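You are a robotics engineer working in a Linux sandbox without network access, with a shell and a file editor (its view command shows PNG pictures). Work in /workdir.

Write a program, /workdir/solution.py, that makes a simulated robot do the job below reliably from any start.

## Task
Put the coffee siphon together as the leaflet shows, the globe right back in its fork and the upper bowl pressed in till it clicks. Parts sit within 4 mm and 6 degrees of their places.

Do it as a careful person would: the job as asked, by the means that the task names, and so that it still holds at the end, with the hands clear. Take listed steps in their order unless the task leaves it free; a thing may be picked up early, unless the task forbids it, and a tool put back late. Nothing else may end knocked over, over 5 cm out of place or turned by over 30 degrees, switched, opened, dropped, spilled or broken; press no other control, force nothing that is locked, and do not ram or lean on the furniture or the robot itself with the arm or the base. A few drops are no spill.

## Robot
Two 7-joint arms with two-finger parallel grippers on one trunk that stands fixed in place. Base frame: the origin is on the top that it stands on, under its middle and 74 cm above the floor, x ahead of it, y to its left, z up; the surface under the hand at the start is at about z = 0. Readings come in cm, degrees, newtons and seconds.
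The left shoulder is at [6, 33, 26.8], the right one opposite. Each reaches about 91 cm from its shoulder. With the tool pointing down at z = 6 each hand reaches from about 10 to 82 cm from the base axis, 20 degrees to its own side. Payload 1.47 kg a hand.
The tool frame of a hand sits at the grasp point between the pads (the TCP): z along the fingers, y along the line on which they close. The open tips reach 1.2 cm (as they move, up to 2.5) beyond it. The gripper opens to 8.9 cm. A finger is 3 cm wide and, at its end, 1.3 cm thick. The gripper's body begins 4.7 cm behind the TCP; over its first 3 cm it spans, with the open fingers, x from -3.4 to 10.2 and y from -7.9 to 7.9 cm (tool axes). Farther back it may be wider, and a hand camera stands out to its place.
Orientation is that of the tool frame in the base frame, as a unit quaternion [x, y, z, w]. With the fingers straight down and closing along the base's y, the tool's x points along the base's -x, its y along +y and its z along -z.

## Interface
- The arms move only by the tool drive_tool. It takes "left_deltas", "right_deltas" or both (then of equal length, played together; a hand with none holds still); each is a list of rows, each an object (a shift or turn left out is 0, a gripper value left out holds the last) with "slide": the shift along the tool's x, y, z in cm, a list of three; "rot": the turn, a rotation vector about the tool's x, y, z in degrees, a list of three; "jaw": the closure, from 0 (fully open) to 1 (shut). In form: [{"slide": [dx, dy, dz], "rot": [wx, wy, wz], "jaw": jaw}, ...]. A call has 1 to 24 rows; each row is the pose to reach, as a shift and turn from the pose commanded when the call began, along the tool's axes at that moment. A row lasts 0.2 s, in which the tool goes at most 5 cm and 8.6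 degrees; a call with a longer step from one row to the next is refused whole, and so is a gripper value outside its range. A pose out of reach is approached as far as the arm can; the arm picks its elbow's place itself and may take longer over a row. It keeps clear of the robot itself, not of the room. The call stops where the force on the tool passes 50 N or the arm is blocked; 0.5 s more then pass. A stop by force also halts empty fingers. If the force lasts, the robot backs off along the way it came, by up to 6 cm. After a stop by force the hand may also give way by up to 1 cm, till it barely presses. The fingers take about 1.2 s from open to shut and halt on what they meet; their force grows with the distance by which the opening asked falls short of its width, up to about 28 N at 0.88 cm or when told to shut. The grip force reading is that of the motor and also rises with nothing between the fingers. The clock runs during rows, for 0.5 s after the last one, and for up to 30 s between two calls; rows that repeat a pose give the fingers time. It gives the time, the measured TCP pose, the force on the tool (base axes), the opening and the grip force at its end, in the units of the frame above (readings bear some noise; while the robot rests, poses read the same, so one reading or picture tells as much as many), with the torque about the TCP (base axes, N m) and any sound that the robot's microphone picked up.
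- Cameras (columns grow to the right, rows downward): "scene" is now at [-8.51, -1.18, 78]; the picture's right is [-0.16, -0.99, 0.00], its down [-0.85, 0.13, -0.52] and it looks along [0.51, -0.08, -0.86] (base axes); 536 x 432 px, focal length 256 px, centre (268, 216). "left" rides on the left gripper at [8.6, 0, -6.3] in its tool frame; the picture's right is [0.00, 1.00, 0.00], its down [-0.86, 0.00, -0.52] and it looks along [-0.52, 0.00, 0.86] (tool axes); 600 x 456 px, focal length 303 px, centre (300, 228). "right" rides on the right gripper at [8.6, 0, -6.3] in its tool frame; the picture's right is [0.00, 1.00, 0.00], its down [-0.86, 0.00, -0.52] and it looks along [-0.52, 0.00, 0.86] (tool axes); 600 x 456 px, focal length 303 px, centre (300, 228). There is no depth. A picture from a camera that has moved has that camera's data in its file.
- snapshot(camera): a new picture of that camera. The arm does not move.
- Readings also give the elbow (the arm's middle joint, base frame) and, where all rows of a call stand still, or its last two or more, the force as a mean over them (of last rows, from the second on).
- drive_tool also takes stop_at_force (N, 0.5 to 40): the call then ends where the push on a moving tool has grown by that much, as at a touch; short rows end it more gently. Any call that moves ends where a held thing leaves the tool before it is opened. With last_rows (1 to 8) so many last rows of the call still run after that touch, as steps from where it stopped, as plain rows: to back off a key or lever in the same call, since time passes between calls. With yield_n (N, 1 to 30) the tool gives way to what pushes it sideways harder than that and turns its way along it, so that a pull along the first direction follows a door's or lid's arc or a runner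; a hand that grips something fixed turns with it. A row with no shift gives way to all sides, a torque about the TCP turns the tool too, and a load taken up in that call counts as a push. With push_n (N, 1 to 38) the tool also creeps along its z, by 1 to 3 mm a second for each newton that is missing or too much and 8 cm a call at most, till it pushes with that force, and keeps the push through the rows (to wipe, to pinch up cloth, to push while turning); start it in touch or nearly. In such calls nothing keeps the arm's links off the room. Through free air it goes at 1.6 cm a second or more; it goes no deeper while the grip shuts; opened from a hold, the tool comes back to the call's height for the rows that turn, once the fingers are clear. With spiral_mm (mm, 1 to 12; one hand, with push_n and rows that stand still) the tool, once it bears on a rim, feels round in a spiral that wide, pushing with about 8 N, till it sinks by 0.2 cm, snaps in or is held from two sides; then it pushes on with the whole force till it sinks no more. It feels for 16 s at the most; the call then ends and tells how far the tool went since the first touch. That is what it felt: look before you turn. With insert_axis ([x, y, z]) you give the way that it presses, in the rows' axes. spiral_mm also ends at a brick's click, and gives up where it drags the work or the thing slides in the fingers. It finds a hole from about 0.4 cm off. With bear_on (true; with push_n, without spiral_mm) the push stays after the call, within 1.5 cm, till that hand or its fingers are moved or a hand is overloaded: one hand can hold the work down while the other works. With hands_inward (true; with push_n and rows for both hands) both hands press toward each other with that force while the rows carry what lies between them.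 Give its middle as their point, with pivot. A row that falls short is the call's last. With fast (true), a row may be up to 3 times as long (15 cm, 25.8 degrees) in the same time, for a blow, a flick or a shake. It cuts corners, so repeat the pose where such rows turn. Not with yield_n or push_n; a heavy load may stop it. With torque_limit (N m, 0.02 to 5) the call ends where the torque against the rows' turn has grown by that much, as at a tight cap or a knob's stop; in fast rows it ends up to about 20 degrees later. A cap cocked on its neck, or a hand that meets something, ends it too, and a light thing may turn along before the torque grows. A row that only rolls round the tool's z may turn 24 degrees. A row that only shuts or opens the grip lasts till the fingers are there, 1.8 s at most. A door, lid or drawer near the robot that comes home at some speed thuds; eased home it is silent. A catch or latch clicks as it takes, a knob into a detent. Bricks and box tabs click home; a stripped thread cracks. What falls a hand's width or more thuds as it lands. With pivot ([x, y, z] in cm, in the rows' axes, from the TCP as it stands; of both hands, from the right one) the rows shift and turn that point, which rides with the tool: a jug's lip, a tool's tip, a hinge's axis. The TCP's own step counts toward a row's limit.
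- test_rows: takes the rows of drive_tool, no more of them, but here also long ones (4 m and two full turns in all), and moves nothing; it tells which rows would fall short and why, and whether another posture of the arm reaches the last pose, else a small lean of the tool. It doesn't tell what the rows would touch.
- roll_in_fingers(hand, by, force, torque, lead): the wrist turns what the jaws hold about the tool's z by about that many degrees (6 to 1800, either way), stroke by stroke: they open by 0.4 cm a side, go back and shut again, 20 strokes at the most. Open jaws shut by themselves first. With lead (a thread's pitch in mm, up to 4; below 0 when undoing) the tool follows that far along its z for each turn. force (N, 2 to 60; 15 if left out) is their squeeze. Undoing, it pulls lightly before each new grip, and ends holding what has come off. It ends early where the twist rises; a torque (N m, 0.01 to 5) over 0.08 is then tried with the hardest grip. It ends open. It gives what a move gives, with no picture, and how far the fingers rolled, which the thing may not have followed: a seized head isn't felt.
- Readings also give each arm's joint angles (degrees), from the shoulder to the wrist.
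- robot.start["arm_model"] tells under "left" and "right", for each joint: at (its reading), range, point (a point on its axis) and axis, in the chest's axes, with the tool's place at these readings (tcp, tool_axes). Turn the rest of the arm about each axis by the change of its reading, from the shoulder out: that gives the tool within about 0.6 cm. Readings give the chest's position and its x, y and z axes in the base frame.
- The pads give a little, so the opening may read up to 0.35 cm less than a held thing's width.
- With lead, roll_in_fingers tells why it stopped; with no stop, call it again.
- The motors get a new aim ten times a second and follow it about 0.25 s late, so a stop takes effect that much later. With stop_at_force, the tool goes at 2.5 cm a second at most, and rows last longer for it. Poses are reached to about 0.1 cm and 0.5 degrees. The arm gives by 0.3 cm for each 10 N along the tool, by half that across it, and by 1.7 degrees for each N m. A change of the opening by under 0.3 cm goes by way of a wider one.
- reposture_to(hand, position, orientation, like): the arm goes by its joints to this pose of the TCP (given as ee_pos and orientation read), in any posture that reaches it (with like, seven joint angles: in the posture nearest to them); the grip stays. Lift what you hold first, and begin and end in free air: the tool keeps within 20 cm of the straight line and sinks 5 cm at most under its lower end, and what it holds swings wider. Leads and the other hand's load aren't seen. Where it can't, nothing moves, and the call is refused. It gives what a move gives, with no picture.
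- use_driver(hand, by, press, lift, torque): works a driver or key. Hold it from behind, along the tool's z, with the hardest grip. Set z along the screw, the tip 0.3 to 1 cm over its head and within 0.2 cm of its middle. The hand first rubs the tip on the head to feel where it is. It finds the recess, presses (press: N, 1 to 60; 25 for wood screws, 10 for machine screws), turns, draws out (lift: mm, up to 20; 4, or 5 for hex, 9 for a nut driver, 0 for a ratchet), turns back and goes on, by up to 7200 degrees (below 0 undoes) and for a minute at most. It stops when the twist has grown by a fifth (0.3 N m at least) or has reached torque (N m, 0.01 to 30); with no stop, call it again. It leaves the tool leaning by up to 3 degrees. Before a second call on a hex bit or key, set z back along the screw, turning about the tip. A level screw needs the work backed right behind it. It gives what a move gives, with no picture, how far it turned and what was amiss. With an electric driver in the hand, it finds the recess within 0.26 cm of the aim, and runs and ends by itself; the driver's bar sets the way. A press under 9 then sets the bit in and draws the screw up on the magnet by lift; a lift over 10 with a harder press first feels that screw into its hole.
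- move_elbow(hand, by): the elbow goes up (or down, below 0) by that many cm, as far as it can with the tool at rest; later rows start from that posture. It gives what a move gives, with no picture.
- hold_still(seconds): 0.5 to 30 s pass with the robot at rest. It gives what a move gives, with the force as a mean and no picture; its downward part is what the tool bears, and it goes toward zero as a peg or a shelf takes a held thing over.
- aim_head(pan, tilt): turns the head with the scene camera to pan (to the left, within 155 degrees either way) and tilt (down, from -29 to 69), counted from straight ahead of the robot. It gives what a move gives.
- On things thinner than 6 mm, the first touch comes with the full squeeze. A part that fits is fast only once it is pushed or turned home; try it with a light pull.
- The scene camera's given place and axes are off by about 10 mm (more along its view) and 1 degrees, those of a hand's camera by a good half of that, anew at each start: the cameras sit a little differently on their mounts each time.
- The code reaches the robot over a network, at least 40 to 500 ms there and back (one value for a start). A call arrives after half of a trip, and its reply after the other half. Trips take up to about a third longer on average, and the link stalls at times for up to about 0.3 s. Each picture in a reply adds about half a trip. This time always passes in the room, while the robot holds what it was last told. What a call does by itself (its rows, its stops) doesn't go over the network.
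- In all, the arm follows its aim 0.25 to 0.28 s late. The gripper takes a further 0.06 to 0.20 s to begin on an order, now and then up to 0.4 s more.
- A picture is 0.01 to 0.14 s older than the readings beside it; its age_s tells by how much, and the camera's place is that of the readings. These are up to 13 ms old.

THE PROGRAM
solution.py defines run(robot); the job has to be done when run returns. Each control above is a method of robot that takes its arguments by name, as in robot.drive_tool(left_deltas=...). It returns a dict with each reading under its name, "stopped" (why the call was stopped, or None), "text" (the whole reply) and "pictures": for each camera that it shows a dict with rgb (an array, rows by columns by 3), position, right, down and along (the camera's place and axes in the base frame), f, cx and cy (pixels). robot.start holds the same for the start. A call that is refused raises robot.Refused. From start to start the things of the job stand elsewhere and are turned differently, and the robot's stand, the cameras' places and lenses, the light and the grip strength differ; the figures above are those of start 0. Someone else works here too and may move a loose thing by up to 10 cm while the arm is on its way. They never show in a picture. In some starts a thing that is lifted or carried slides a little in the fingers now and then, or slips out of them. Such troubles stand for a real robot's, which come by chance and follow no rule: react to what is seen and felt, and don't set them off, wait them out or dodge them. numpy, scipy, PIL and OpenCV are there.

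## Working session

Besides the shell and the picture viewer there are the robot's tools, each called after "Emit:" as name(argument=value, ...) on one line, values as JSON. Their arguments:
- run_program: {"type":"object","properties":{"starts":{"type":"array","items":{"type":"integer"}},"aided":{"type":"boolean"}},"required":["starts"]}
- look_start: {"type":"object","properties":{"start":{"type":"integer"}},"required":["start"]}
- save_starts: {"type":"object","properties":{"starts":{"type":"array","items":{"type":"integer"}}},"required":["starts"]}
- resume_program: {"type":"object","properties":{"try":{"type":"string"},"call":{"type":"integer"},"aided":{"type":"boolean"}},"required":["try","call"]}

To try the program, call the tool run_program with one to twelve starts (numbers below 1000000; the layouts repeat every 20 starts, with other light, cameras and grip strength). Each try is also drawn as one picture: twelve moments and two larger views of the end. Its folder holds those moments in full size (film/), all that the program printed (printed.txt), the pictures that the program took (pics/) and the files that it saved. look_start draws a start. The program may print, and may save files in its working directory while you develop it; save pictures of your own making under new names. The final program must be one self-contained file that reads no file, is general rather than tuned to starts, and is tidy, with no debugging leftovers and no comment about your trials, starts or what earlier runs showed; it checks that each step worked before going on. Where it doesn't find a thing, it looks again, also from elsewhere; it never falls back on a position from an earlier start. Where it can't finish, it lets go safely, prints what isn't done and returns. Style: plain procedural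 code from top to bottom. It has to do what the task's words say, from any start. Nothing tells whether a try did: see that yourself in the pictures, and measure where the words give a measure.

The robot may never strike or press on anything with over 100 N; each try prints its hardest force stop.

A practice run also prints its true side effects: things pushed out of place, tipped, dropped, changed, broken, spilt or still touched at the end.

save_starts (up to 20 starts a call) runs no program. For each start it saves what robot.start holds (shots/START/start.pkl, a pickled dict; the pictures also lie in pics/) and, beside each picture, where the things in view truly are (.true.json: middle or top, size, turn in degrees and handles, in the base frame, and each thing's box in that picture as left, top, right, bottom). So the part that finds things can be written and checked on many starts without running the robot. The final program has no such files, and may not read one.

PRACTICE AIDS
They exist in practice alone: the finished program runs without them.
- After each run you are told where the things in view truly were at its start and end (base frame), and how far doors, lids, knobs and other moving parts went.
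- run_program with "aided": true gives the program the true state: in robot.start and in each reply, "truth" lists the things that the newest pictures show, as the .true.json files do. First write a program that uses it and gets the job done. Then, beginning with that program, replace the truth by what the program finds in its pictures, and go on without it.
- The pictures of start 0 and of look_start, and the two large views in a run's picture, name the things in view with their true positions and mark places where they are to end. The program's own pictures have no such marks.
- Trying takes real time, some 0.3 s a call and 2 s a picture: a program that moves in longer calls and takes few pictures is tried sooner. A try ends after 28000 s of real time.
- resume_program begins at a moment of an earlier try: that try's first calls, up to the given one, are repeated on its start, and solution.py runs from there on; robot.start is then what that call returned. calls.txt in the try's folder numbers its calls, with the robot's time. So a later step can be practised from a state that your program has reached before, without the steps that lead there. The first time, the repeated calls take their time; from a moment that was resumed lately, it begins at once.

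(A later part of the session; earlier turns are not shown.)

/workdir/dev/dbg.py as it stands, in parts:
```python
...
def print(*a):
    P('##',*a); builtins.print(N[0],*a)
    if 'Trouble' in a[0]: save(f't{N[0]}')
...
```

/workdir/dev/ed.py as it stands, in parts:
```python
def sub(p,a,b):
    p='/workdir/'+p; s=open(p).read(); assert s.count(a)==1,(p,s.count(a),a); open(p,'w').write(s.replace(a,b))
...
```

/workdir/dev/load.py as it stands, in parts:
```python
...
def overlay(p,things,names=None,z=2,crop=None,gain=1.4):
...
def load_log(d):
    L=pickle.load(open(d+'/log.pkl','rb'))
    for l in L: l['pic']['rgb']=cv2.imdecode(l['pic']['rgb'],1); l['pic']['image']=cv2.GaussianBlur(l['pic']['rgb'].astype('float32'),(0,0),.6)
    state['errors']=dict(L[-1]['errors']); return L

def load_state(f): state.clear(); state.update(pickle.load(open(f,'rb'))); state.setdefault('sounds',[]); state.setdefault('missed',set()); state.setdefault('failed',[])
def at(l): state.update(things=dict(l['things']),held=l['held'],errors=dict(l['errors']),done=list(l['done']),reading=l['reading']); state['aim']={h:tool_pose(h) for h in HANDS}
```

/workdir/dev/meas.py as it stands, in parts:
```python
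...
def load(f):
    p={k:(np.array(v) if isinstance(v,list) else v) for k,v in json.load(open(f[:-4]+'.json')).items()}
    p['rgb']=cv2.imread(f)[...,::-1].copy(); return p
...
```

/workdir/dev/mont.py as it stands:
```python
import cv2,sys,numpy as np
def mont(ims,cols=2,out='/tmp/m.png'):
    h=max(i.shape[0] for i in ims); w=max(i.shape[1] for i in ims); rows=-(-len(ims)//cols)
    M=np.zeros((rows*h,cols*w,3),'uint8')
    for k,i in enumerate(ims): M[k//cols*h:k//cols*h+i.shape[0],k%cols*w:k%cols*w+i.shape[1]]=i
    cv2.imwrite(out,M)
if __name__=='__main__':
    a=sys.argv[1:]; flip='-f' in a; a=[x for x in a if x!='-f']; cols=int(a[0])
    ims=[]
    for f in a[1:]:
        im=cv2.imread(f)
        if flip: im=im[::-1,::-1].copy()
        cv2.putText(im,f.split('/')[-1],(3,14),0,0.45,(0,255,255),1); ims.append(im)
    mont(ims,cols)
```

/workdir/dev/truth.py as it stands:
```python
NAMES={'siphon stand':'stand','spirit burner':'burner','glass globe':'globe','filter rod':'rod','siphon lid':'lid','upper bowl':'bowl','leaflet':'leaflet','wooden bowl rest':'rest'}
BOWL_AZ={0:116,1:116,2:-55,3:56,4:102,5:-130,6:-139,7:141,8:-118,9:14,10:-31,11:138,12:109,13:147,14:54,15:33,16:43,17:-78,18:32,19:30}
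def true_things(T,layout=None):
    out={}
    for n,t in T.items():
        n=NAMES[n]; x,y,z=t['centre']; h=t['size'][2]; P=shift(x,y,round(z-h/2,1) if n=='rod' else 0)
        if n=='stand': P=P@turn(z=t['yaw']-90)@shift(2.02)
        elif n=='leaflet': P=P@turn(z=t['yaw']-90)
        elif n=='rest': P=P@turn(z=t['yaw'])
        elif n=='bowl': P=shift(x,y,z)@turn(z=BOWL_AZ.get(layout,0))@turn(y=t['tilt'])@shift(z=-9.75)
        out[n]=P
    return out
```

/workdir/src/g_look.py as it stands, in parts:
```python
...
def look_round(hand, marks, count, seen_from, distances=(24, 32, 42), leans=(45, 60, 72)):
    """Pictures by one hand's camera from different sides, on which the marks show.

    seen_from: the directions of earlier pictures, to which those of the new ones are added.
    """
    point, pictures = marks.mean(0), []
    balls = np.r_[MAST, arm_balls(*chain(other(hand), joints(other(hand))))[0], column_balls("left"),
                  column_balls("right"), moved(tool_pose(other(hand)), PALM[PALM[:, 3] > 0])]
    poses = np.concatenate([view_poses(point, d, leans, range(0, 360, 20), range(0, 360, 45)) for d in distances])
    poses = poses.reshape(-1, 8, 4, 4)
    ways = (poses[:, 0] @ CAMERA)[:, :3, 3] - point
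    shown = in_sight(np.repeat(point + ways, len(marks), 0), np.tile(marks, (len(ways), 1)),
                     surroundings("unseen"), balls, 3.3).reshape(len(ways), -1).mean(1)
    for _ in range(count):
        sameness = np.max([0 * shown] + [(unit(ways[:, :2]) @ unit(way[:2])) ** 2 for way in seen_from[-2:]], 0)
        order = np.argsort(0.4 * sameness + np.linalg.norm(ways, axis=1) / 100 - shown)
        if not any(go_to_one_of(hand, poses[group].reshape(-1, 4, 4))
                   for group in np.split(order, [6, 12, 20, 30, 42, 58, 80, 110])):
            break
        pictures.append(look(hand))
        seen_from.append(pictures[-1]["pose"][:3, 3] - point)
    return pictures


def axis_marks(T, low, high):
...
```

```bash
cd /workdir; sed -n 25,80p runs/038_start219/log.txt | cut -c1-200; cat > /tmp/a.py <<'E'
exec(open('/workdir/dev/load.py').read())
d='runs/038_start219'
load_state(sorted(glob.glob(d+'/state_t*.pkl'))[-1]); L=load_log(d)
ims=[]
for i in (50,51,52,65,66,67):
    at(L[i]); p=L[i]['pic']; print(i,p['camera'],p['pose'][:3,3])
    ims.append(overlay(p,L[54 if i<60 else 69]['things'],['rod'],3,(np.array([25.8,8.9,12.1]),240),1.2))
cv2.imwrite('/tmp/v.png',np.vstack([np.hstack(ims[k:k+3]) for k in (0,3)]))
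E
OMP_NUM_THREADS=1 python /tmp/a.py
```

```text
[137 t332 p32]   confirm globe:0.67/151 [-0.01 -0.04  0.  ] err[-0.04 -0.09 -0.01] tilt 0.0/0
[140 t342 p32]   lifted w5.03 g20.8 F[-0.1, -0.6, -1.5] M[0.02, 0.05, -0.03] z19.69
[144 t355 p32] ## Trouble: there is no way to carry the globe on.
[156 t376 p36]   recognise stand True 1 stand:0.79/672
[156 t376 p36]   recognise rest True 1 rest:0.70/407
[156 t376 p36]   recognise leaflet True 1 leaflet:0.57/1319
[156 t376 p36]   in_place burner True 4 burner:0.76/120 [ 0.01 -0.06 -0.06] 1.2 err[ 0.11 -0.1  -0.05] tilt 1.2/0
[156 t376 p36]   recognise lid True 1 lid:0.87/42
[156 t376 p36]   recognise bowl True 1 bowl:0.59/101
[156 t376 p36]   recognise rod True 1 rod:0.62/49
[156 t376 p36] survey ['burner'] stand[ 44.2 -15.3   8.9]@0 rest[28.3  5.   5.2]@0 leaflet[ 48.9 -60.6  13.3]@0 burner[ 42.7 -16.6   3.7]@0 lid[31.3 19.6  1.5]@0 bowl[37.8  0.1  2.4]@79 rod[25.8  8.8 
[156 t376 p36] ## Trouble: there is no way to carry the globe on.
[167 t396 p40]   recognise stand True 1 stand:0.77/628
[167 t396 p40]   recognise rest True 1 rest:0.66/230
[167 t396 p40]   recognise leaflet True 1 leaflet:0.58/1225
[167 t396 p40]   in_place burner True 4 burner:0.72/118 [ 0.   -0.08 -0.04] 0.8 err[ 0.07 -0.08 -0.03] tilt 0.8/0
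[167 t396 p40]   recognise lid True 1 lid:0.87/40
[167 t396 p40]   recognise bowl True 1 bowl:0.55/65
[167 t396 p40]   recognise rod False 1 rod:0.55/16
[167 t396 p40]   recognise rod False 2 rod:0.55/16
[167 t396 p40]   recognise rod True 7 rod:0.41/75
[178 t425 p43]   recognise rod False 5 rod:0.19/194
[189 t465 p46]   recognise rod False 5 rod:0.18/145
[189 t465 p46]   examined rod False rod:0.18/145  [25.8, 8.9, 12.1]
[200 t502 p50]   recognise stand True 1 stand:0.77/1147
[200 t502 p50]   recognise rest True 1 rest:0.68/615
[200 t502 p50]   recognise leaflet True 1 leaflet:0.56/2304
[200 t502 p50]   in_place burner True 8 burner:0.73/194 [-0.01 -0.11 -0.03] 1.0 err[ 0.06 -0.1  -0.02] tilt 1.0/0
[200 t502 p50]   recognise lid True 1 lid:0.87/89
[200 t502 p50]   recognise bowl True 1 bowl:0.56/180
[200 t502 p50]   recognise rod True 2 rod:0.58/55
[214 t580 p53]   recognise rod True 5 rod:0.52/69
[214 t580 p53]   examined rod [25.64 10.51 11.75] rod:0.52/69 err[-0.16  1.61 -0.35] tilt 0.5/0 [25.8, 8.9, 12.1]
[214 t580 p53] survey ['burner'] stand[ 44.2 -15.3   8.9]@0 rest[28.2  5.1  5.2]@0 leaflet[ 48.8 -60.6  13.3]@0 burner[ 42.7 -16.6   3.7]@0 lid[31.3 19.7  1.5]@0 bowl[37.8  0.1  2.3]@83 rod[25.6 10.5 
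[216 t587 p54]   seems_gone rod ['scene'] rod:0.23/16 err[-0.16  1.61 -0.35] tilt 0.5/0
[219 t587 p57]   seems_gone rod ['scene', 'left', 'right'] rod:0.40/7 err[-0.16  1.61 -0.35] tilt 0.5/0
[219 t587 p57] ## Trouble: the rod is not where it was.
[230 t606 p61]   recognise stand True 1 stand:0.77/687
[230 t606 p61]   recognise rest True 1 rest:0.70/383
[230 t606 p61]   recognise leaflet True 1 leaflet:0.60/983
[230 t606 p61]   in_place burner True 4 burner:0.75/118 [-0.01 -0.09 -0.06] 0.8 err[ 0.03 -0.1  -0.04] tilt 0.8/0
[230 t606 p61]   recognise lid True 1 lid:0.86/50
[230 t606 p61]   recognise bowl True 1 bowl:0.57/113
[230 t606 p61]   recognise rod False 2 rod:0.58/25
[230 t606 p61]   recognise rod False 7 rod:0.33/93
[240 t652 p64]   recognise rod False 5 rod:0.23/234
[240 t652 p64]   examined rod False rod:0.23/234  [25.8, 8.9, 12.1]
[251 t691 p68]   recognise stand True 1 stand:0.77/1206
[251 t691 p68]   recognise rest True 1 rest:0.71/771
[251 t691 p68]   recognise leaflet True 1 leaflet:0.59/2152
[251 t691 p68]   in_place burner True 8 burner:0.75/195 [-0.02 -0.1  -0.05] 0.9 err[ 0.05 -0.1  -0.04] tilt 0.9/0
[251 t691 p68]   recognise lid True 1 lid:0.87/98
[251 t691 p68]   recognise bowl True 1 bowl:0.57/227
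[251 t691 p68]   recognise rod True 2 rod:0.59/63
[251 t691 p68]   examined rod [25.76  8.67 12.05] rod:0.59/63 err[-0.04 -0.23 -0.05] tilt 0.0/0 [25.8, 8.9, 12.1]
[251 t691 p68] survey ['burner'] stand[ 44.2 -15.3   8.9]@0 rest[28.2  5.1  5.2]@0 leaflet[ 48.9 -60.6  13.3]@0 burner[ 42.7 -16.6   3.7]@0 lid[31.2 19.7  1.5]@0 bowl[37.8  0.3  2.2]@82 globe[ 30.2 -2
50 right [ 32.83 -30.65  24.92]
51 right [ 32.83 -30.65  24.92]
52 right [ 32.83 -30.65  24.92]
65 left [ 38.39 -17.34  45.22]
66 right [ 23.16 -63.18  54.44]
67 right [ 47.58 -43.28  37.96]
```

View /tmp/v.png

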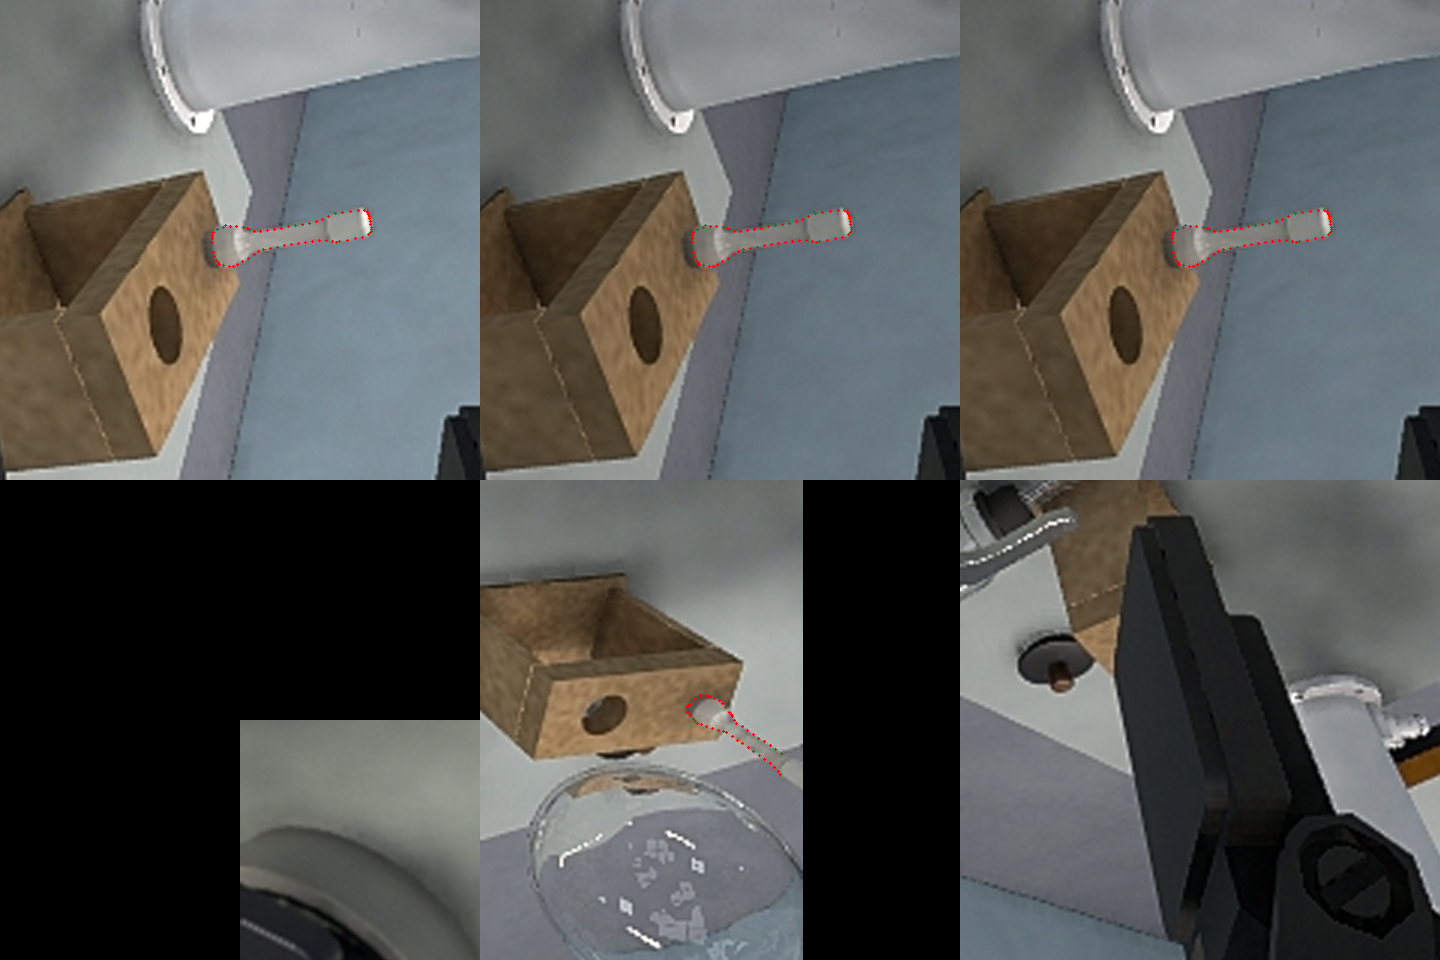

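```bash
cd /workdir; python - <<'E'
exec(open('dev/ed.py').read())
sub('src/g_look.py','''        seen_from.append(pictures[-1]["pose"][:3, 3] - point)
''','''        seen_from.append(pictures[-1]["pose"][:3, 3] - point)
        apart = np.linalg.norm(ways - seen_from[-1], axis=1) > 10
        poses, ways, shown = poses[apart], ways[apart], shown[apart]
''')
E
./build.sh dbg; python -c "import ast;ast.parse(open('solution.py').read())"; cat src/c_robot.py
```

```text
2137 solution.py
# ---------------------------------------------------------------- the robot's body

OPEN = 8.9
ELBOW_RANGE = (20, 165)

# The robot keeps its elbows up: it does not take a posture in which one hangs lower than this.
MOST_SAG = 6

# How far an arm that travels keeps from the things if it can, and at the least.
WIDE_BERTH, LEAST_BERTH = 5.0, 2.5

# What is added to the balls of an arm to keep its elbow and forearm, which sweep fast and wide, farther off.
FOREARM_BERTH = np.outer([0] * 7 + [1.2] * 10 + [0] * 6, [0, 0, 0, 1])


def tip_depth(width):
    """How far the fingertips reach beyond the TCP at this opening."""
    return np.sqrt(5.5 ** 2 - (width / 2 - 0.9) ** 2) - 3.0


def box_balls(x0, x1, y0, y1, z0, z1, gap=1.3):
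    """Balls (x, y, z, radius) that fill a box, with bare points along its edges."""
    low, high = np.minimum([x0, y0, z0], [x1, y1, z1]), np.maximum([x0, y0, z0], [x1, y1, z1])
    r = (high - low).min() / 2
    core = np.meshgrid(*[np.linspace(a + r, b - r, int(np.ceil((b - a - 2 * r) / (1.3 * r) - 1e-6)) + 1)
                         for a, b in zip(low, high)])
    grid = np.stack(np.meshgrid(*[np.linspace(a, b, int(np.ceil((b - a) / gap)) + 1)
                                  for a, b in zip(low, high)]), -1).reshape(-1, 3)
    rim = grid[(np.isclose(grid, low) | np.isclose(grid, high)).sum(1) >= 2]
    return np.r_[np.stack([*core, 0 * core[0] + r], -1).reshape(-1, 4), np.c_[rim, np.zeros(len(rim))]]


def finger_balls(width):
    y, z = width / 2, tip_depth(width)
    one = np.r_[box_balls(-1.55, 1.55, y, y + 1.3, z - 4.3, z, 1.1),
                [[0, y + 1.1, z - 5, 1.2], [0, y + 1.9, z - 6.1, 1.3]]]
    return np.r_[one, one * [1, -1, 1, 1]]


PALM = np.r_[
    box_balls(-2.7, 2.7, -4.9, 4.9, -10.1, -4.7, 2.5),
    [[0, y, z, 3.5] for y in (-1.8, 0, 1.8) for z in (-10, -12.3)],
    [[0, 0, z, 3.9] for z in (-15, -17.5, -20)],
    [[0, s * y, z, 0.9] for s in (-1, 1) for y, z in ((6.2, -4.6), (6.9, -5.5), (7.5, -6.6), (6.2, -7.3))],
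    box_balls(-5.9, -3.4, -1.7, 1.7, -11.8, -8, 2),
    box_balls(7.2, 10.4, -1.5, 1.5, -9, -5.8, 1.7),
    [[x, 0, z, 0.8] for x, z in ((4, -11.6), (5.2, -10.8), (6.4, -10))],
]


def hand_balls(width):
    return np.r_[finger_balls(width), PALM]


def thing_balls(name):
    """Bare points on the surface of a thing that is carried."""
    points = SHAPES[name]["edges"][:, 0]
    _, keep = np.unique(np.round(points / 1.2), axis=0, return_index=True)
    return np.c_[points[keep], np.zeros(len(keep))]


def moved(T, balls):
    points = apply(T, balls[:, :3])
    return np.concatenate([points, np.broadcast_to(balls[:, 3:], points.shape[:-1] + (1,))], -1)


def arm_model(given, chest):
    """An arm's model in the base frame, with each joint's turn as three matrices: 1, sine and 1 - cosine."""
    points, axes = np.array(given["point"]) + chest, unit(given["axis"])
    K = np.zeros((7, 4, 4))
    K[:, :3, :3] = np.cross(np.eye(3), axes[:, None])
    K[:, :3, 3] = np.cross(points, axes)
    tool = shift(*(given["tcp"] + chest))
    tool[:3, :3] = Rotation.from_matrix(np.array(given["tool_axes"]).T).as_matrix()
    limits = np.array(given["range"], float) + [4, -4]
    limits[3] = ELBOW_RANGE
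    return {"at": np.array(given["at"]), "K": K, "tool": tool, "limits": limits.T,
            "lines": np.stack([np.c_[points, np.ones(7)], np.c_[axes, np.zeros(7)]], 2)}


def chain(hand, q):
    """Tool poses, joint points and joint axes for a stack of postures."""
    model = state["arms"][hand]
    a = np.radians(np.atleast_2d(q) - model["at"])[..., None, None]
    frames = np.eye(4) + np.sin(a) * model["K"] + (1 - np.cos(a)) * (model["K"] @ model["K"])
    for i in range(1, 7):
        frames[:, i] = frames[:, i - 1] @ frames[:, i]
    lines = frames @ model["lines"]
    return frames[:, 6] @ model["tool"], lines[..., :3, 0], lines[..., :3, 1]


def arm_balls(T, points, axes):
    """Balls round the upper arm (the first 7), the elbow and forearm (10) and the wrist (the last 6)."""
    shoulder, top, elbow, wrist, flange = (points[:, i] for i in (1, 2, 3, 4, 6))
    upper, fore = top - shoulder, axes[:, 4] * np.sign(np.sum(axes[:, 4] * (elbow - wrist), 1))[:, None]
    bow = axes[:, 5] * np.sign(shoulder[:, 1:2])
    knee, head = (wrist + 22 * fore + elbow) / 2, flange - 9.7 * T[:, :3, 2]
    balls = [(shoulder + f * upper + s * 6 * axes[:, 1], 5.8) for f in (0.1, 0.3) for s in (-1, 1)]
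    balls += [(shoulder + f * upper, 6.5) for f in (0.5, 0.7, 0.9)]
    balls += [(p + s * 5 * axes[:, 3], 5.3) for p in (elbow, knee) for s in (-1, 1)]
    balls += [(wrist + d * fore + s * bow, r) for d, s, r in (
        (24, 0, 6), (19, 1, 5), (14.5, 3.3, 5), (10, 4.8, 4.8), (5, 5, 4.8), (7, 0, 4.5),
        (0, 4.6, 5.4), (0, -2.8, 5.3))]
    balls += [(p, 4.2) for p in (head, head - 2 * T[:, :3, 2], head + 3 * T[:, :3, 2], (head + wrist) / 2)]
    centres, radii = zip(*balls)
    return np.dstack([np.stack(centres, 1), np.tile(radii, (len(T), 1))])


def column_balls(hand):
    x, y, z = state["arms"][hand]["lines"][0, :3, 0]
    return np.array([[x, y, h, 6.3] for h in np.linspace(0, z, 7)])


MAST = np.array([[0, 0, 2, 5.8], [0, 0, 6, 5.5], [2.5, 0, 10, 3.2]]
                + [[-0.11 * z, 0, z, 3.0] for z in range(10, 72, 3)] + [[-8, 0, 78, 10]], float)
ROUGH_HAND = np.array([[0, -4, -1, 3.5], [0, 4, -1, 3.5], [0, -3.5, -6.5, 5], [0, 3.5, -6.5, 5],
                       [0, 0, -12, 6.3], [0, 0, -18, 4.5], [8.5, 0, -7.5, 3]])


def body_balls(hand):
    """One arm with its hand and column, as it stands now and in the postures that are booked for it."""
    frames = chain(hand, [joints(hand), *state["booked"].get(hand, [])])
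    return np.concatenate([*arm_balls(*frames), *moved(frames[0], ROUGH_HAND), column_balls(hand)])


def carried_balls(hand, width=None):
    """A hand, at this opening or as it is, with the part that it may hold, in the tool's frame."""
    balls = hand_balls(opening(hand) if width is None else width)
    if state["held"] and state["held"][0] == hand:
        _, name, hold = state["held"]
        return np.r_[balls, moved(inverse(hold), thing_balls(name))]
    return balls


def other(hand):
    return HANDS[hand == "left"]


def free_hands():
    return [hand for hand in HANDS if not (state["held"] and state["held"][0] == hand)]


def joints(hand):
    return np.array(state["reading"][hand + "_joint angles"], float)


def tool_pose(hand):
    T = shift(*state["reading"][hand + "_ee_pos"])
    T[:3, :3] = Rotation.from_quat(state["reading"][hand + "_orientation"]).as_matrix()
    return T


def opening(hand):
    return state["reading"][hand + "_gripper_width"]


def solve_arm(hand, poses, seeds, rounds=40):
    """Postures for a stack of tool poses, each from its seed, and which of them reach their pose."""
    q, (low, high) = np.array(seeds, float), state["arms"][hand]["limits"]
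    poses = np.broadcast_to(poses, (len(q), 4, 4))
    busy = np.arange(len(q))
    for _ in range(rounds):
        T, points, axes = chain(hand, q[busy])
        twist = Rotation.from_matrix(poses[busy, :3, :3] @ T[:, :3, :3].transpose(0, 2, 1)).as_rotvec()
        error = np.c_[poses[busy, :3, 3] - T[:, :3, 3], 20 * twist]
        J = np.concatenate([np.cross(axes, T[:, None, :3, 3] - points), 20 * axes], 2)
        step = np.degrees(J @ np.linalg.solve(J.transpose(0, 2, 1) @ J + 2 * np.eye(6), error[..., None]))[..., 0]
        step /= np.maximum(1, abs(step).max(1, keepdims=True) / 25)
        q[busy] = np.clip(q[busy] + step, low, high)
        busy = busy[np.linalg.norm(error, axis=1) > 0.05]
        if not len(busy):
            break
    return q, ~np.isin(np.arange(len(q)), busy)


def seed_postures(hand, poses, rng):
    """Random postures with the elbow up and the arm turned toward each pose."""
    n, (shoulder, axis) = len(poses), state["arms"][hand]["lines"][0, :3].T
    way = poses[:, :3, 3] - 20 * poses[:, :3, 2] - shoulder
    q = rng.uniform([-45, -40, -50, 50, -170, -40, -170], [45, 40, 50, 140, 170, 140, 170], (n, 7))
    q[:, 0] += np.degrees(np.arctan2(way[:, 1], way[:, 0])) * axis[2]
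    return np.clip(q, *state["arms"][hand]["limits"])


# ---------------------------------------------------------------- clearances

def world_gap(balls, things, reach=3.0):
    """Least gap of each set of balls to the things and the table."""
    flat = balls.reshape(-1, 4)
    gap = np.minimum(distance(things, flat[:, :3], reach + flat[:, 3]), flat[:, 2]) - flat[:, 3]
    return gap.reshape(balls.shape[:-1]).min(-1)


def balls_gap(a, b):
    """Least gap between two sets of balls, or between those of two stacks of sets."""
    p, q = a[..., :3], b[..., :3]
    squared = np.sum(p * p, -1)[..., None] + np.sum(q * q, -1)[..., None, :] - 2 * p @ np.swapaxes(q, -1, -2)
    return (np.sqrt(abs(squared)) - a[..., :, None, 3] - b[..., None, :, 3]).min((-1, -2))


def arm_gap(hand, q, things):
    """Least gap of each posture's links to the things, and of its links and hand to the robot."""
    frames = chain(hand, q)
    arm, rough = arm_balls(*frames), moved(frames[0], ROUGH_HAND)
    end, fellow = np.concatenate([arm[:, -6:], rough], 1), body_balls(other(hand))
    return np.min([world_gap(arm + FOREARM_BERTH, things), balls_gap(arm, MAST), balls_gap(rough, MAST) + 1,
                   balls_gap(np.concatenate([arm, rough], 1), fellow) - 1, balls_gap(end, fellow[:7]) - 2.5,
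                   balls_gap(end, column_balls(hand)), balls_gap(end, arm[:, :7]) + 1,
                   balls_gap(rough, arm[:, :7]) - 3, balls_gap(rough, arm[:, 7:13]) + 2], 0)


def sag(points):
    """How far the elbow of each posture is below the highest place to which it could swing."""
    elbow, line = points[:, 3] - points[:, 1], unit(points[:, 4] - points[:, 1])
    out = elbow - line * np.sum(elbow * line, 1, keepdims=True)
    return np.linalg.norm(out, axis=1) * np.linalg.norm(line[:, :2], axis=1) - out[:, 2]


def follow(hand, q, path):
    """The postures along a stack of tool paths, from the first ones on, and which paths are kept to."""
    postures, good = [q], np.ones(len(q), bool)
    for k in range(1, path.shape[1]):
        q, reached = solve_arm(hand, path[:, k], q, 8)
        good &= reached & (abs(q - postures[-1]).max(1) < 22)
        postures.append(q)
    return np.stack(postures, 1), good


def rank_postures(hand, paths, things, near, tries=10):
    """Ways for the arm along tool paths of equal length: (cost, path's index, postures), the best first."""
    rng = np.random.default_rng(state["plans"])
    state["plans"] += 1
    index = np.repeat(np.arange(len(paths)), tries)
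    seeds = seed_postures(hand, paths[index, 0], rng)
    seeds[::tries] = near
    q, good = solve_arm(hand, paths[index, 0], seeds)
    if good.any():
        good[good] = arm_gap(hand, q[good], things) > 1
    if not good.any():
        return []
    q, kept = follow(hand, q[good], paths[index[good]])
    q, index = q[kept], index[good][kept]
    if not len(q):
        return []
    gap = arm_gap(hand, q.reshape(-1, 7), things).reshape(len(q), -1).min(1)
    low, high = state["arms"][hand]["limits"]
    slack = np.minimum(q - low, high - q).min((1, 2))
    bend = abs(q[:, :, 5]).min(1)
    hang = sag(chain(hand, q[:, 0])[1])
    cost = (np.maximum(4 - gap, 0) + np.maximum(20 - slack, 0) / 7 + np.maximum(20 - bend, 0) / 10
            + np.maximum(hang - 1.5, 0) / 2 + abs(q[:, 0] - near).sum(1) / 200)
    return [(cost[i], index[i], q[i]) for i in np.argsort(cost) if gap[i] > 1 and slack[i] > 1 and hang[i] < MOST_SAG]


def joint_route(hand, start, goal, things, load, attempts, margin):
    """A route in joint space on which the arm, with these balls at its tool, keeps a margin from the things; or None.

    Where the straight one is blocked, a tree is grown from each end in so many attempts.
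    """
    def room(q):
        tools, points, axes = chain(hand, q)
        balls, arm = moved(tools, load), arm_balls(tools, points, axes)
        return np.min([world_gap(np.hstack([balls, arm + FOREARM_BERTH]), things, margin + 0.5) - margin,
                       arm_gap(hand, q, {}) - 2, MOST_SAG - sag(points), balls_gap(balls[:, ::6], arm[:, :7]) - 4,
                       balls_gap(balls[:, ::12], np.r_[MAST, column_balls(hand), body_balls(other(hand))]) - 1], 0)

    ends = np.array([start, goal])
    excused = np.maximum(-room(ends), 0) + 0.1

    def advance(a, b):
        """The last posture on the straight way from a to b before anything comes too near."""
        q = np.linspace(a, b, int(abs(b - a).max() / 2) + 2)
        excuse = (excused * np.clip(1.3 - abs(q[:, None] - ends).max(2) / 15, 0, 1)).max(1)
        for first in range(1, len(q), 12):
            blocked = np.flatnonzero(room(q[first:first + 12]) + excuse[first:first + 12] < 0)
            if len(blocked):
                return q[max(first + blocked[0] - 3, 0)]
        return b

    if advance(start, goal) is goal:
        return [start, goal]
    if not attempts:
        return None
    rng, lifts = np.random.default_rng(state["plans"]), np.repeat([10, 22], 2)
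    seeds = start + rng.uniform(0, 1, (attempts, 1)) * (goal - start) + rng.normal(0, 15, (attempts, 7))
    seeds[:4] = start, goal, start, goal
    poses = chain(hand, seeds)[0]
    poses[:4, 2, 3] += lifts
    poses[4:, :3, 3] += rng.uniform(0.2, 1, (attempts - 4, 1)) * (
        rng.uniform([20, -35, 25], [60, 35, 60], (attempts - 4, 3)) - poses[4:, :3, 3])
    trees = [[[start]], [[goal]]]
    for attempt, target in enumerate(solve_arm(hand, poses, seeds, 12)[0]):
        grown, fixed = trees[attempt % 2], trees[1 - attempt % 2]
        branch = min(grown, key=lambda b: np.linalg.norm(b[-1] - target))
        node = advance(branch[-1], target)
        if abs(node - branch[-1]).max() < 3:
            continue
        grown.append(branch + [node])
        branch = min(fixed, key=lambda b: np.linalg.norm(b[-1] - node))
        reached = advance(branch[-1], node)
        if reached is node:
            left = (grown[-1] + branch[::-1])[::-1 if attempt % 2 else 1]
            route = [left.pop(0)]
            while left:
                k = next(k for k in range(len(left))[::-1] if k == 0 or advance(route[-1], left[k]) is left[k])
                route, left = route + [left[k]], left[k + 1:]
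            return route
        fixed.append(branch + [reached])
    return None


def first_route(options, things):
    """Of (cost, hand, tool path, postures, opening), the best first, one that can be reached: (index, route)."""
    near_best = [k for k, option in enumerate(options[:10]) if option[0] < options[0][0] + 1]
    for k, attempts, margin in ([(k, 0, WIDE_BERTH) for k in near_best] + [(k, 30, WIDE_BERTH) for k in near_best[:2]]
                                + [(k, 0, LEAST_BERTH) for k in near_best]
                                + [(k, 60, LEAST_BERTH) for k in range(min(len(options), 8))]):
        _, hand, _, postures, width = options[k]
        route = joint_route(hand, joints(hand), postures[0], things, carried_balls(hand, width), attempts, margin)
        if route:
            return k, route
    return None, None
```

Emit:
run_program(starts=[301,302,303,305,306,307,308,311,314,317,318,319], aided=true)

```text
start 301: the program ran to its end; ended at 783 s after 398 calls; force stops 0; side effects: none; picture: runs/040_start301/film.png
truly, at the start (base frame, cm): siphon stand middle [38.5, -21.5, 8.9], turned 65.0 degrees; spirit burner middle [67.1, -32.1, 2.3], turned 18.0 degrees; glass globe middle [55.8, -39.0, 5.6], turned 57.0 degrees; filter rod middle [20.5, 0.2, 12.1], turned 133.0 degrees; siphon lid middle [60.0, -12.9, 1.6], turned -176.0 degrees; upper bowl middle [33.1, -4.4, 2.5], turned -154.0 degrees; leaflet middle [46.2, -59.2, 13.3], turned 133.0 degrees; wooden bowl rest middle [23.6, -3.1, 5.2], turned 133.0 degrees
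truly, at the end (base frame, cm): siphon stand middle [38.5, -21.5, 8.9], turned 65.0 degrees; spirit burner middle [40.3, -22.4, 3.7], turned 101.0 degrees; glass globe middle [40.4, -22.4, 12.5], turned 66.0 degrees; siphon lid middle [40.3, -22.4, 29.0], turned 179.0 degrees; upper bowl middle [40.4, -22.4, 18.4], turned -179.0 degrees; leaflet middle [46.2, -59.2, 13.3], turned 133.0 degrees
398 The siphon is put together.

start 302: the program ran to its end; ended at 828 s after 373 calls; force stops 0; side effects: none; picture: runs/040_start302/film.png
truly, at the start (base frame, cm): siphon stand middle [33.3, -14.4, 8.9], turned 122.0 degrees; spirit burner middle [62.9, -15.2, 2.3], turned -23.0 degrees; glass globe middle [58.3, -31.6, 5.6], turned -59.0 degrees; filter rod middle [32.7, 17.6, 12.1], turned 100.0 degrees; siphon lid middle [16.7, 10.0, 1.6], turned 85.0 degrees; upper bowl middle [56.8, -2.8, 2.5], turned 35.0 degrees; wooden bowl rest middle [33.5, 13.2, 5.2], turned 100.0 degrees; leaflet middle [44.4, -52.3, 13.3], turned 137.0 degrees
truly, at the end (base frame, cm): siphon stand middle [33.3, -14.4, 8.9], turned 122.0 degrees; spirit burner middle [35.1, -13.3, 3.7], turned 63.0 degrees; glass globe middle [35.0, -13.2, 12.5], turned -45.0 degrees; siphon lid middle [35.0, -13.2, 29.0], turned 45.0 degrees; upper bowl middle [35.0, -13.2, 18.4], turned -118.0 degrees; leaflet middle [44.4, -52.3, 13.3], turned 137.0 degrees
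373 The siphon is put together.

start 303: the program ran to its end; ended at 1001 s after 482 calls; force stops 0; side effects: none; picture: runs/040_start303/film.png
truly, at the start (base frame, cm): siphon stand middle [35.9, -24.0, 8.9], turned -144.0 degrees; spirit burner middle [37.9, -3.2, 2.3], turned -56.0 degrees; glass globe middle [53.1, -31.2, 5.6], turned -174.0 degrees; filter rod middle [23.8, 13.8, 12.1], turned 123.0 degrees; siphon lid middle [49.6, -18.5, 1.6], turned 59.0 degrees; upper bowl middle [33.6, -0.8, 2.5], turned -34.0 degrees; leaflet middle [39.1, -55.4, 13.3], turned 133.0 degrees; wooden bowl rest middle [26.2, 10.1, 5.2], turned 123.0 degrees
truly, at the end (base frame, cm): siphon stand middle [35.9, -24.0, 8.9], turned -144.0 degrees; spirit burner middle [34.8, -22.3, 3.7], turned 20.0 degrees; glass globe middle [34.8, -22.4, 12.5], turned -169.0 degrees; siphon lid middle [34.7, -22.3, 29.0], turned -101.0 degrees; upper bowl middle [34.8, -22.4, 18.4], turned -177.0 degrees; leaflet middle [39.1, -55.4, 13.3], turned 133.0 degrees
70 Trouble: the bowl is not where it was.
482 The siphon is put together.

start 305: the program ran to its end; ended at 668 s after 366 calls; force stops 0; side effects: none; picture: runs/040_start305/film.png
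truly, at the start (base frame, cm): siphon stand middle [36.1, -18.5, 8.9], turned 134.0 degrees; spirit burner middle [48.4, -28.6, 2.3], turned -76.0 degrees; glass globe middle [58.2, -20.8, 5.6], turned -48.0 degrees; filter rod middle [18.1, 3.1, 12.1], turned 145.0 degrees; siphon lid middle [43.6, 0.8, 1.6], turned 9.0 degrees; upper bowl middle [28.7, -6.8, 2.5], turned -40.0 degrees; wooden bowl rest middle [21.7, 0.6, 5.2], turned 145.0 degrees; leaflet middle [44.3, -52.6, 13.3], turned 132.0 degrees
truly, at the end (base frame, cm): siphon stand middle [36.1, -18.5, 8.9], turned 134.0 degrees; spirit burner middle [37.6, -17.2, 3.7], turned -63.0 degrees; glass globe middle [37.6, -17.0, 12.5], turned -47.0 degrees; siphon lid middle [37.6, -17.1, 29.0], turned -4.0 degrees; upper bowl middle [37.6, -17.0, 18.4], turned -23.0 degrees; leaflet middle [44.3, -52.6, 13.3], turned 132.0 degrees
366 The siphon is put together.

start 306: the program ran to its end; ended at 958 s after 491 calls; force stops 0; side effects: none; picture: runs/040_start306/film.png
truly, at the start (base frame, cm): siphon stand middle [22.3, -10.8, 8.9], turned 43.0 degrees; spirit burner middle [42.0, -15.9, 2.3], turned -124.0 degrees; glass globe middle [47.5, -24.1, 5.6], turned 114.0 degrees; filter rod middle [8.6, 9.6, 12.1], turned 134.0 degrees; siphon lid middle [26.2, 10.3, 1.6], turned -106.0 degrees; upper bowl middle [38.5, -1.2, 2.5], turned -49.0 degrees; leaflet middle [41.3, -53.1, 13.3], turned 147.0 degrees; wooden bowl rest middle [11.7, 6.3, 5.2], turned 134.0 degrees
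truly, at the end (base frame, cm): siphon stand middle [22.3, -10.8, 8.9], turned 43.0 degrees; spirit burner middle [23.7, -12.3, 3.7], turned 162.0 degrees; glass globe middle [23.7, -12.2, 12.5], turned 124.0 degrees; siphon lid middle [23.7, -12.2, 29.0], turned -144.0 degrees; upper bowl middle [23.7, -12.2, 18.4], turned -123.0 degrees; leaflet middle [41.3, -53.1, 13.3], turned 147.0 degrees
113 Trouble: the leaflet is not where it was.
491 The siphon is put together.

start 307: the program ran to its end; ended at 2507 s after 877 calls; force stops 0; side effects: none; picture: runs/040_start307/film.png
truly, at the start (base frame, cm): siphon stand middle [6.2, -12.5, 8.9], turned 88.0 degrees; spirit burner middle [7.1, 19.9, 2.3], turned 50.0 degrees; glass globe middle [23.9, 4.9, 5.6], turned -122.0 degrees; filter rod middle [28.2, -31.4, 12.1], turned -69.0 degrees; siphon lid middle [7.9, 8.9, 1.6], turned 170.0 degrees; upper bowl middle [25.3, -7.9, 2.5], turned -129.0 degrees; wooden bowl rest middle [26.6, -27.2, 5.2], turned -69.0 degrees; leaflet middle [48.7, 14.0, 13.3], turned -95.0 degrees
truly, at the end (base frame, cm): siphon stand middle [6.2, -12.5, 8.9], turned 88.0 degrees; spirit burner middle [8.2, -12.6, 3.7], turned 68.0 degrees; glass globe middle [9.9, 4.9, 3.5], turned -67.0 degrees; filter rod middle [28.2, -31.4, 12.1], turned -69.0 degrees; siphon lid middle [7.6, 9.7, 1.6], turned 165.0 degrees; upper bowl middle [25.6, -7.5, 2.5], turned -129.0 degrees
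144 Trouble: the globe is not where it was.
311 Trouble: the globe is nowhere to be seen.
446 Trouble: the globe is nowhere to be seen.
589 Trouble: the globe is nowhere to be seen.
729 Trouble: the globe is nowhere to be seen.
877 Trouble: the globe is nowhere to be seen.
877 Not in place: globe, bowl, rod, lid.

start 308: the program ran to its end; ended at 849 s after 379 calls; force stops 0; side effects: none; picture: runs/040_start308/film.png
truly, at the start (base frame, cm): siphon stand middle [34.5, -13.4, 8.9], turned 15.0 degrees; spirit burner middle [60.8, -10.5, 2.3], turned -169.0 degrees; glass globe middle [48.7, -28.3, 5.6], turned 116.0 degrees; filter rod middle [16.9, 15.5, 12.1], turned 162.0 degrees; siphon lid middle [43.8, 10.1, 1.6], turned -56.0 degrees; upper bowl middle [22.0, 6.9, 2.7], turned -28.0 degrees; wooden bowl rest middle [21.2, 14.1, 5.2], turned 162.0 degrees; leaflet middle [38.9, -53.0, 13.3], turned 126.0 degrees
truly, at the end (base frame, cm): siphon stand middle [34.5, -13.4, 8.9], turned 15.0 degrees; spirit burner middle [35.1, -15.2, 3.7], turned 126.0 degrees; glass globe middle [34.9, -15.3, 12.5], turned 155.0 degrees; siphon lid middle [34.9, -15.3, 29.0], turned -98.0 degrees; upper bowl middle [34.9, -15.3, 18.4], turned 4.0 degrees; leaflet middle [38.9, -53.0, 13.3], turned 126.0 degrees
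379 The siphon is put together.

start 311: the program ran to its end; ended at 1017 s after 496 calls; force stops 0; side effects: none; picture: runs/040_start311/film.png
truly, at the start (base frame, cm): siphon stand middle [42.1, 8.8, 8.9], turned 26.0 degrees; spirit burner middle [64.4, -16.5, 2.3], turned -27.0 degrees; glass globe middle [48.7, -15.8, 5.6], turned 1.0 degrees; filter rod middle [25.4, 2.0, 12.1], turned 142.0 degrees; siphon lid middle [60.9, -7.1, 1.6], turned -104.0 degrees; upper bowl middle [20.8, -6.9, 2.5], turned -132.0 degrees; wooden bowl rest middle [28.9, -0.8, 5.2], turned 142.0 degrees
truly, at the end (base frame, cm): siphon stand middle [42.1, 8.8, 8.9], turned 26.0 degrees; spirit burner middle [43.0, 6.9, 3.7], turned -31.0 degrees; glass globe middle [43.0, 7.0, 12.5], turned 22.0 degrees; siphon lid middle [42.9, 7.0, 29.0], turned -86.0 degrees; upper bowl middle [43.0, 7.0, 18.4], turned 178.0 degrees; leaflet middle [41.3, -56.1, 13.3], turned 149.0 degrees
47 Trouble: the burner is not where it was.
137 Trouble: the leaflet is not where it was.
496 The siphon is put together.

start 314: the program ran to its end; ended at 957 s after 488 calls; force stops 0; side effects: none; picture: runs/040_start314/film.png
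truly, at the start (base frame, cm): siphon stand middle [38.2, -11.3, 8.9], turned 135.0 degrees; spirit burner middle [54.3, -28.7, 2.3], turned 43.0 degrees; glass globe middle [39.0, -29.6, 5.6], turned 142.0 degrees; filter rod middle [24.3, 15.4, 12.1], turned 143.0 degrees; siphon lid middle [47.9, 3.8, 1.6], turned 123.0 degrees; upper bowl middle [34.6, 4.1, 2.5], turned 144.0 degrees; leaflet middle [34.5, -54.6, 13.3], turned 138.0 degrees; wooden bowl rest middle [28.0, 12.7, 5.2], turned 143.0 degrees
truly, at the end (base frame, cm): siphon stand middle [38.2, -11.3, 8.9], turned 135.0 degrees; spirit burner middle [39.5, -9.9, 3.7], turned 83.0 degrees; glass globe middle [39.7, -9.9, 12.5], turned -178.0 degrees; siphon lid middle [39.8, -9.9, 29.0], turned 109.0 degrees; upper bowl middle [39.7, -9.9, 18.4], turned -163.0 degrees; leaflet middle [34.5, -54.6, 13.3], turned 138.0 degrees
113 Trouble: the globe is no longer in the fingers.
488 The siphon is put together.

start 317: the program ran to its end; ended at 1061 s after 517 calls; force stops 0; side effects: none; picture: runs/040_start317/film.png
truly, at the start (base frame, cm): siphon stand middle [33.0, -18.0, 8.9], turned 169.0 degrees; spirit burner middle [60.4, -25.8, 2.3], turned -74.0 degrees; glass globe middle [47.7, -30.3, 5.6], turned -61.0 degrees; filter rod middle [16.1, 4.3, 12.1], turned 149.0 degrees; siphon lid middle [43.4, 5.0, 1.6], turned -141.0 degrees; upper bowl middle [52.3, 0.5, 2.5], turned 12.0 degrees; leaflet middle [38.4, -56.5, 13.3], turned 134.0 degrees; wooden bowl rest middle [19.9, 2.0, 5.2], turned 149.0 degrees
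truly, at the end (base frame, cm): siphon stand middle [33.0, -18.0, 8.9], turned 169.0 degrees; spirit burner middle [33.5, -16.0, 3.7], turned -19.0 degrees; glass globe middle [33.4, -15.9, 12.5], turned -41.0 degrees; siphon lid middle [33.3, -15.9, 29.0], turned -132.0 degrees; upper bowl middle [33.4, -15.9, 18.4], turned -67.0 degrees; leaflet middle [38.4, -56.5, 13.3], turned 134.0 degrees
53 Trouble: the burner is no longer in the fingers.
247 Trouble: the bowl is no longer in the fingers.
517 The siphon is put together.

start 318: the program ran to its end; ended at 1095 s after 488 calls; force stops 0; side effects: none; picture: runs/040_start318/film.png
truly, at the start (base frame, cm): siphon stand middle [22.7, 9.6, 8.9], turned 34.0 degrees; spirit burner middle [13.0, 1.7, 2.3], turned -144.0 degrees; glass globe middle [20.1, -15.3, 5.6], turned -129.0 degrees; filter rod middle [43.5, 22.1, 12.1], turned 25.0 degrees; siphon lid middle [43.7, 2.3, 1.6], turned -148.0 degrees; upper bowl middle [54.7, 3.3, 2.5], turned 122.0 degrees; wooden bowl rest middle [39.4, 20.2, 5.2], turned 25.0 degrees
truly, at the end (base frame, cm): siphon stand middle [22.7, 9.6, 8.9], turned 34.0 degrees; spirit burner middle [23.9, 7.9, 3.7], turned -154.0 degrees; glass globe middle [23.8, 8.0, 12.5], turned 29.0 degrees; siphon lid middle [23.8, 8.0, 29.0], turned -139.0 degrees; upper bowl middle [23.8, 8.0, 18.4], turned -76.0 degrees
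114 Trouble: the globe is not where it was.
488 The siphon is put together.

start 319: the program ran to its end; ended at 1101 s after 485 calls; force stops 0; side effects: none; picture: runs/040_start319/film.png
truly, at the start (base frame, cm): siphon stand middle [44.2, -15.3, 8.9], turned -50.0 degrees; spirit burner middle [57.0, -1.8, 2.3], turned -104.0 degrees; glass globe middle [55.5, -26.6, 5.6], turned 135.0 degrees; filter rod middle [25.8, 8.9, 12.1], turned 122.0 degrees; siphon lid middle [31.3, 19.7, 1.6], turned 152.0 degrees; upper bowl middle [37.9, 0.0, 2.5], turned 120.0 degrees; wooden bowl rest middle [28.3, 5.1, 5.2], turned 122.0 degrees; leaflet middle [48.9, -60.5, 13.3], turned 123.0 degrees
truly, at the end (base frame, cm): siphon stand middle [44.2, -15.3, 8.9], turned -50.0 degrees; spirit burner middle [42.6, -16.6, 3.7], turned -124.0 degrees; glass globe middle [42.6, -16.6, 12.5], turned -84.0 degrees; siphon lid middle [42.5, -16.6, 29.0], turned 126.0 degrees; upper bowl middle [42.6, -16.6, 18.4], turned 60.0 degrees
49 Trouble: the globe is not where it was.
485 The siphon is put together.
```

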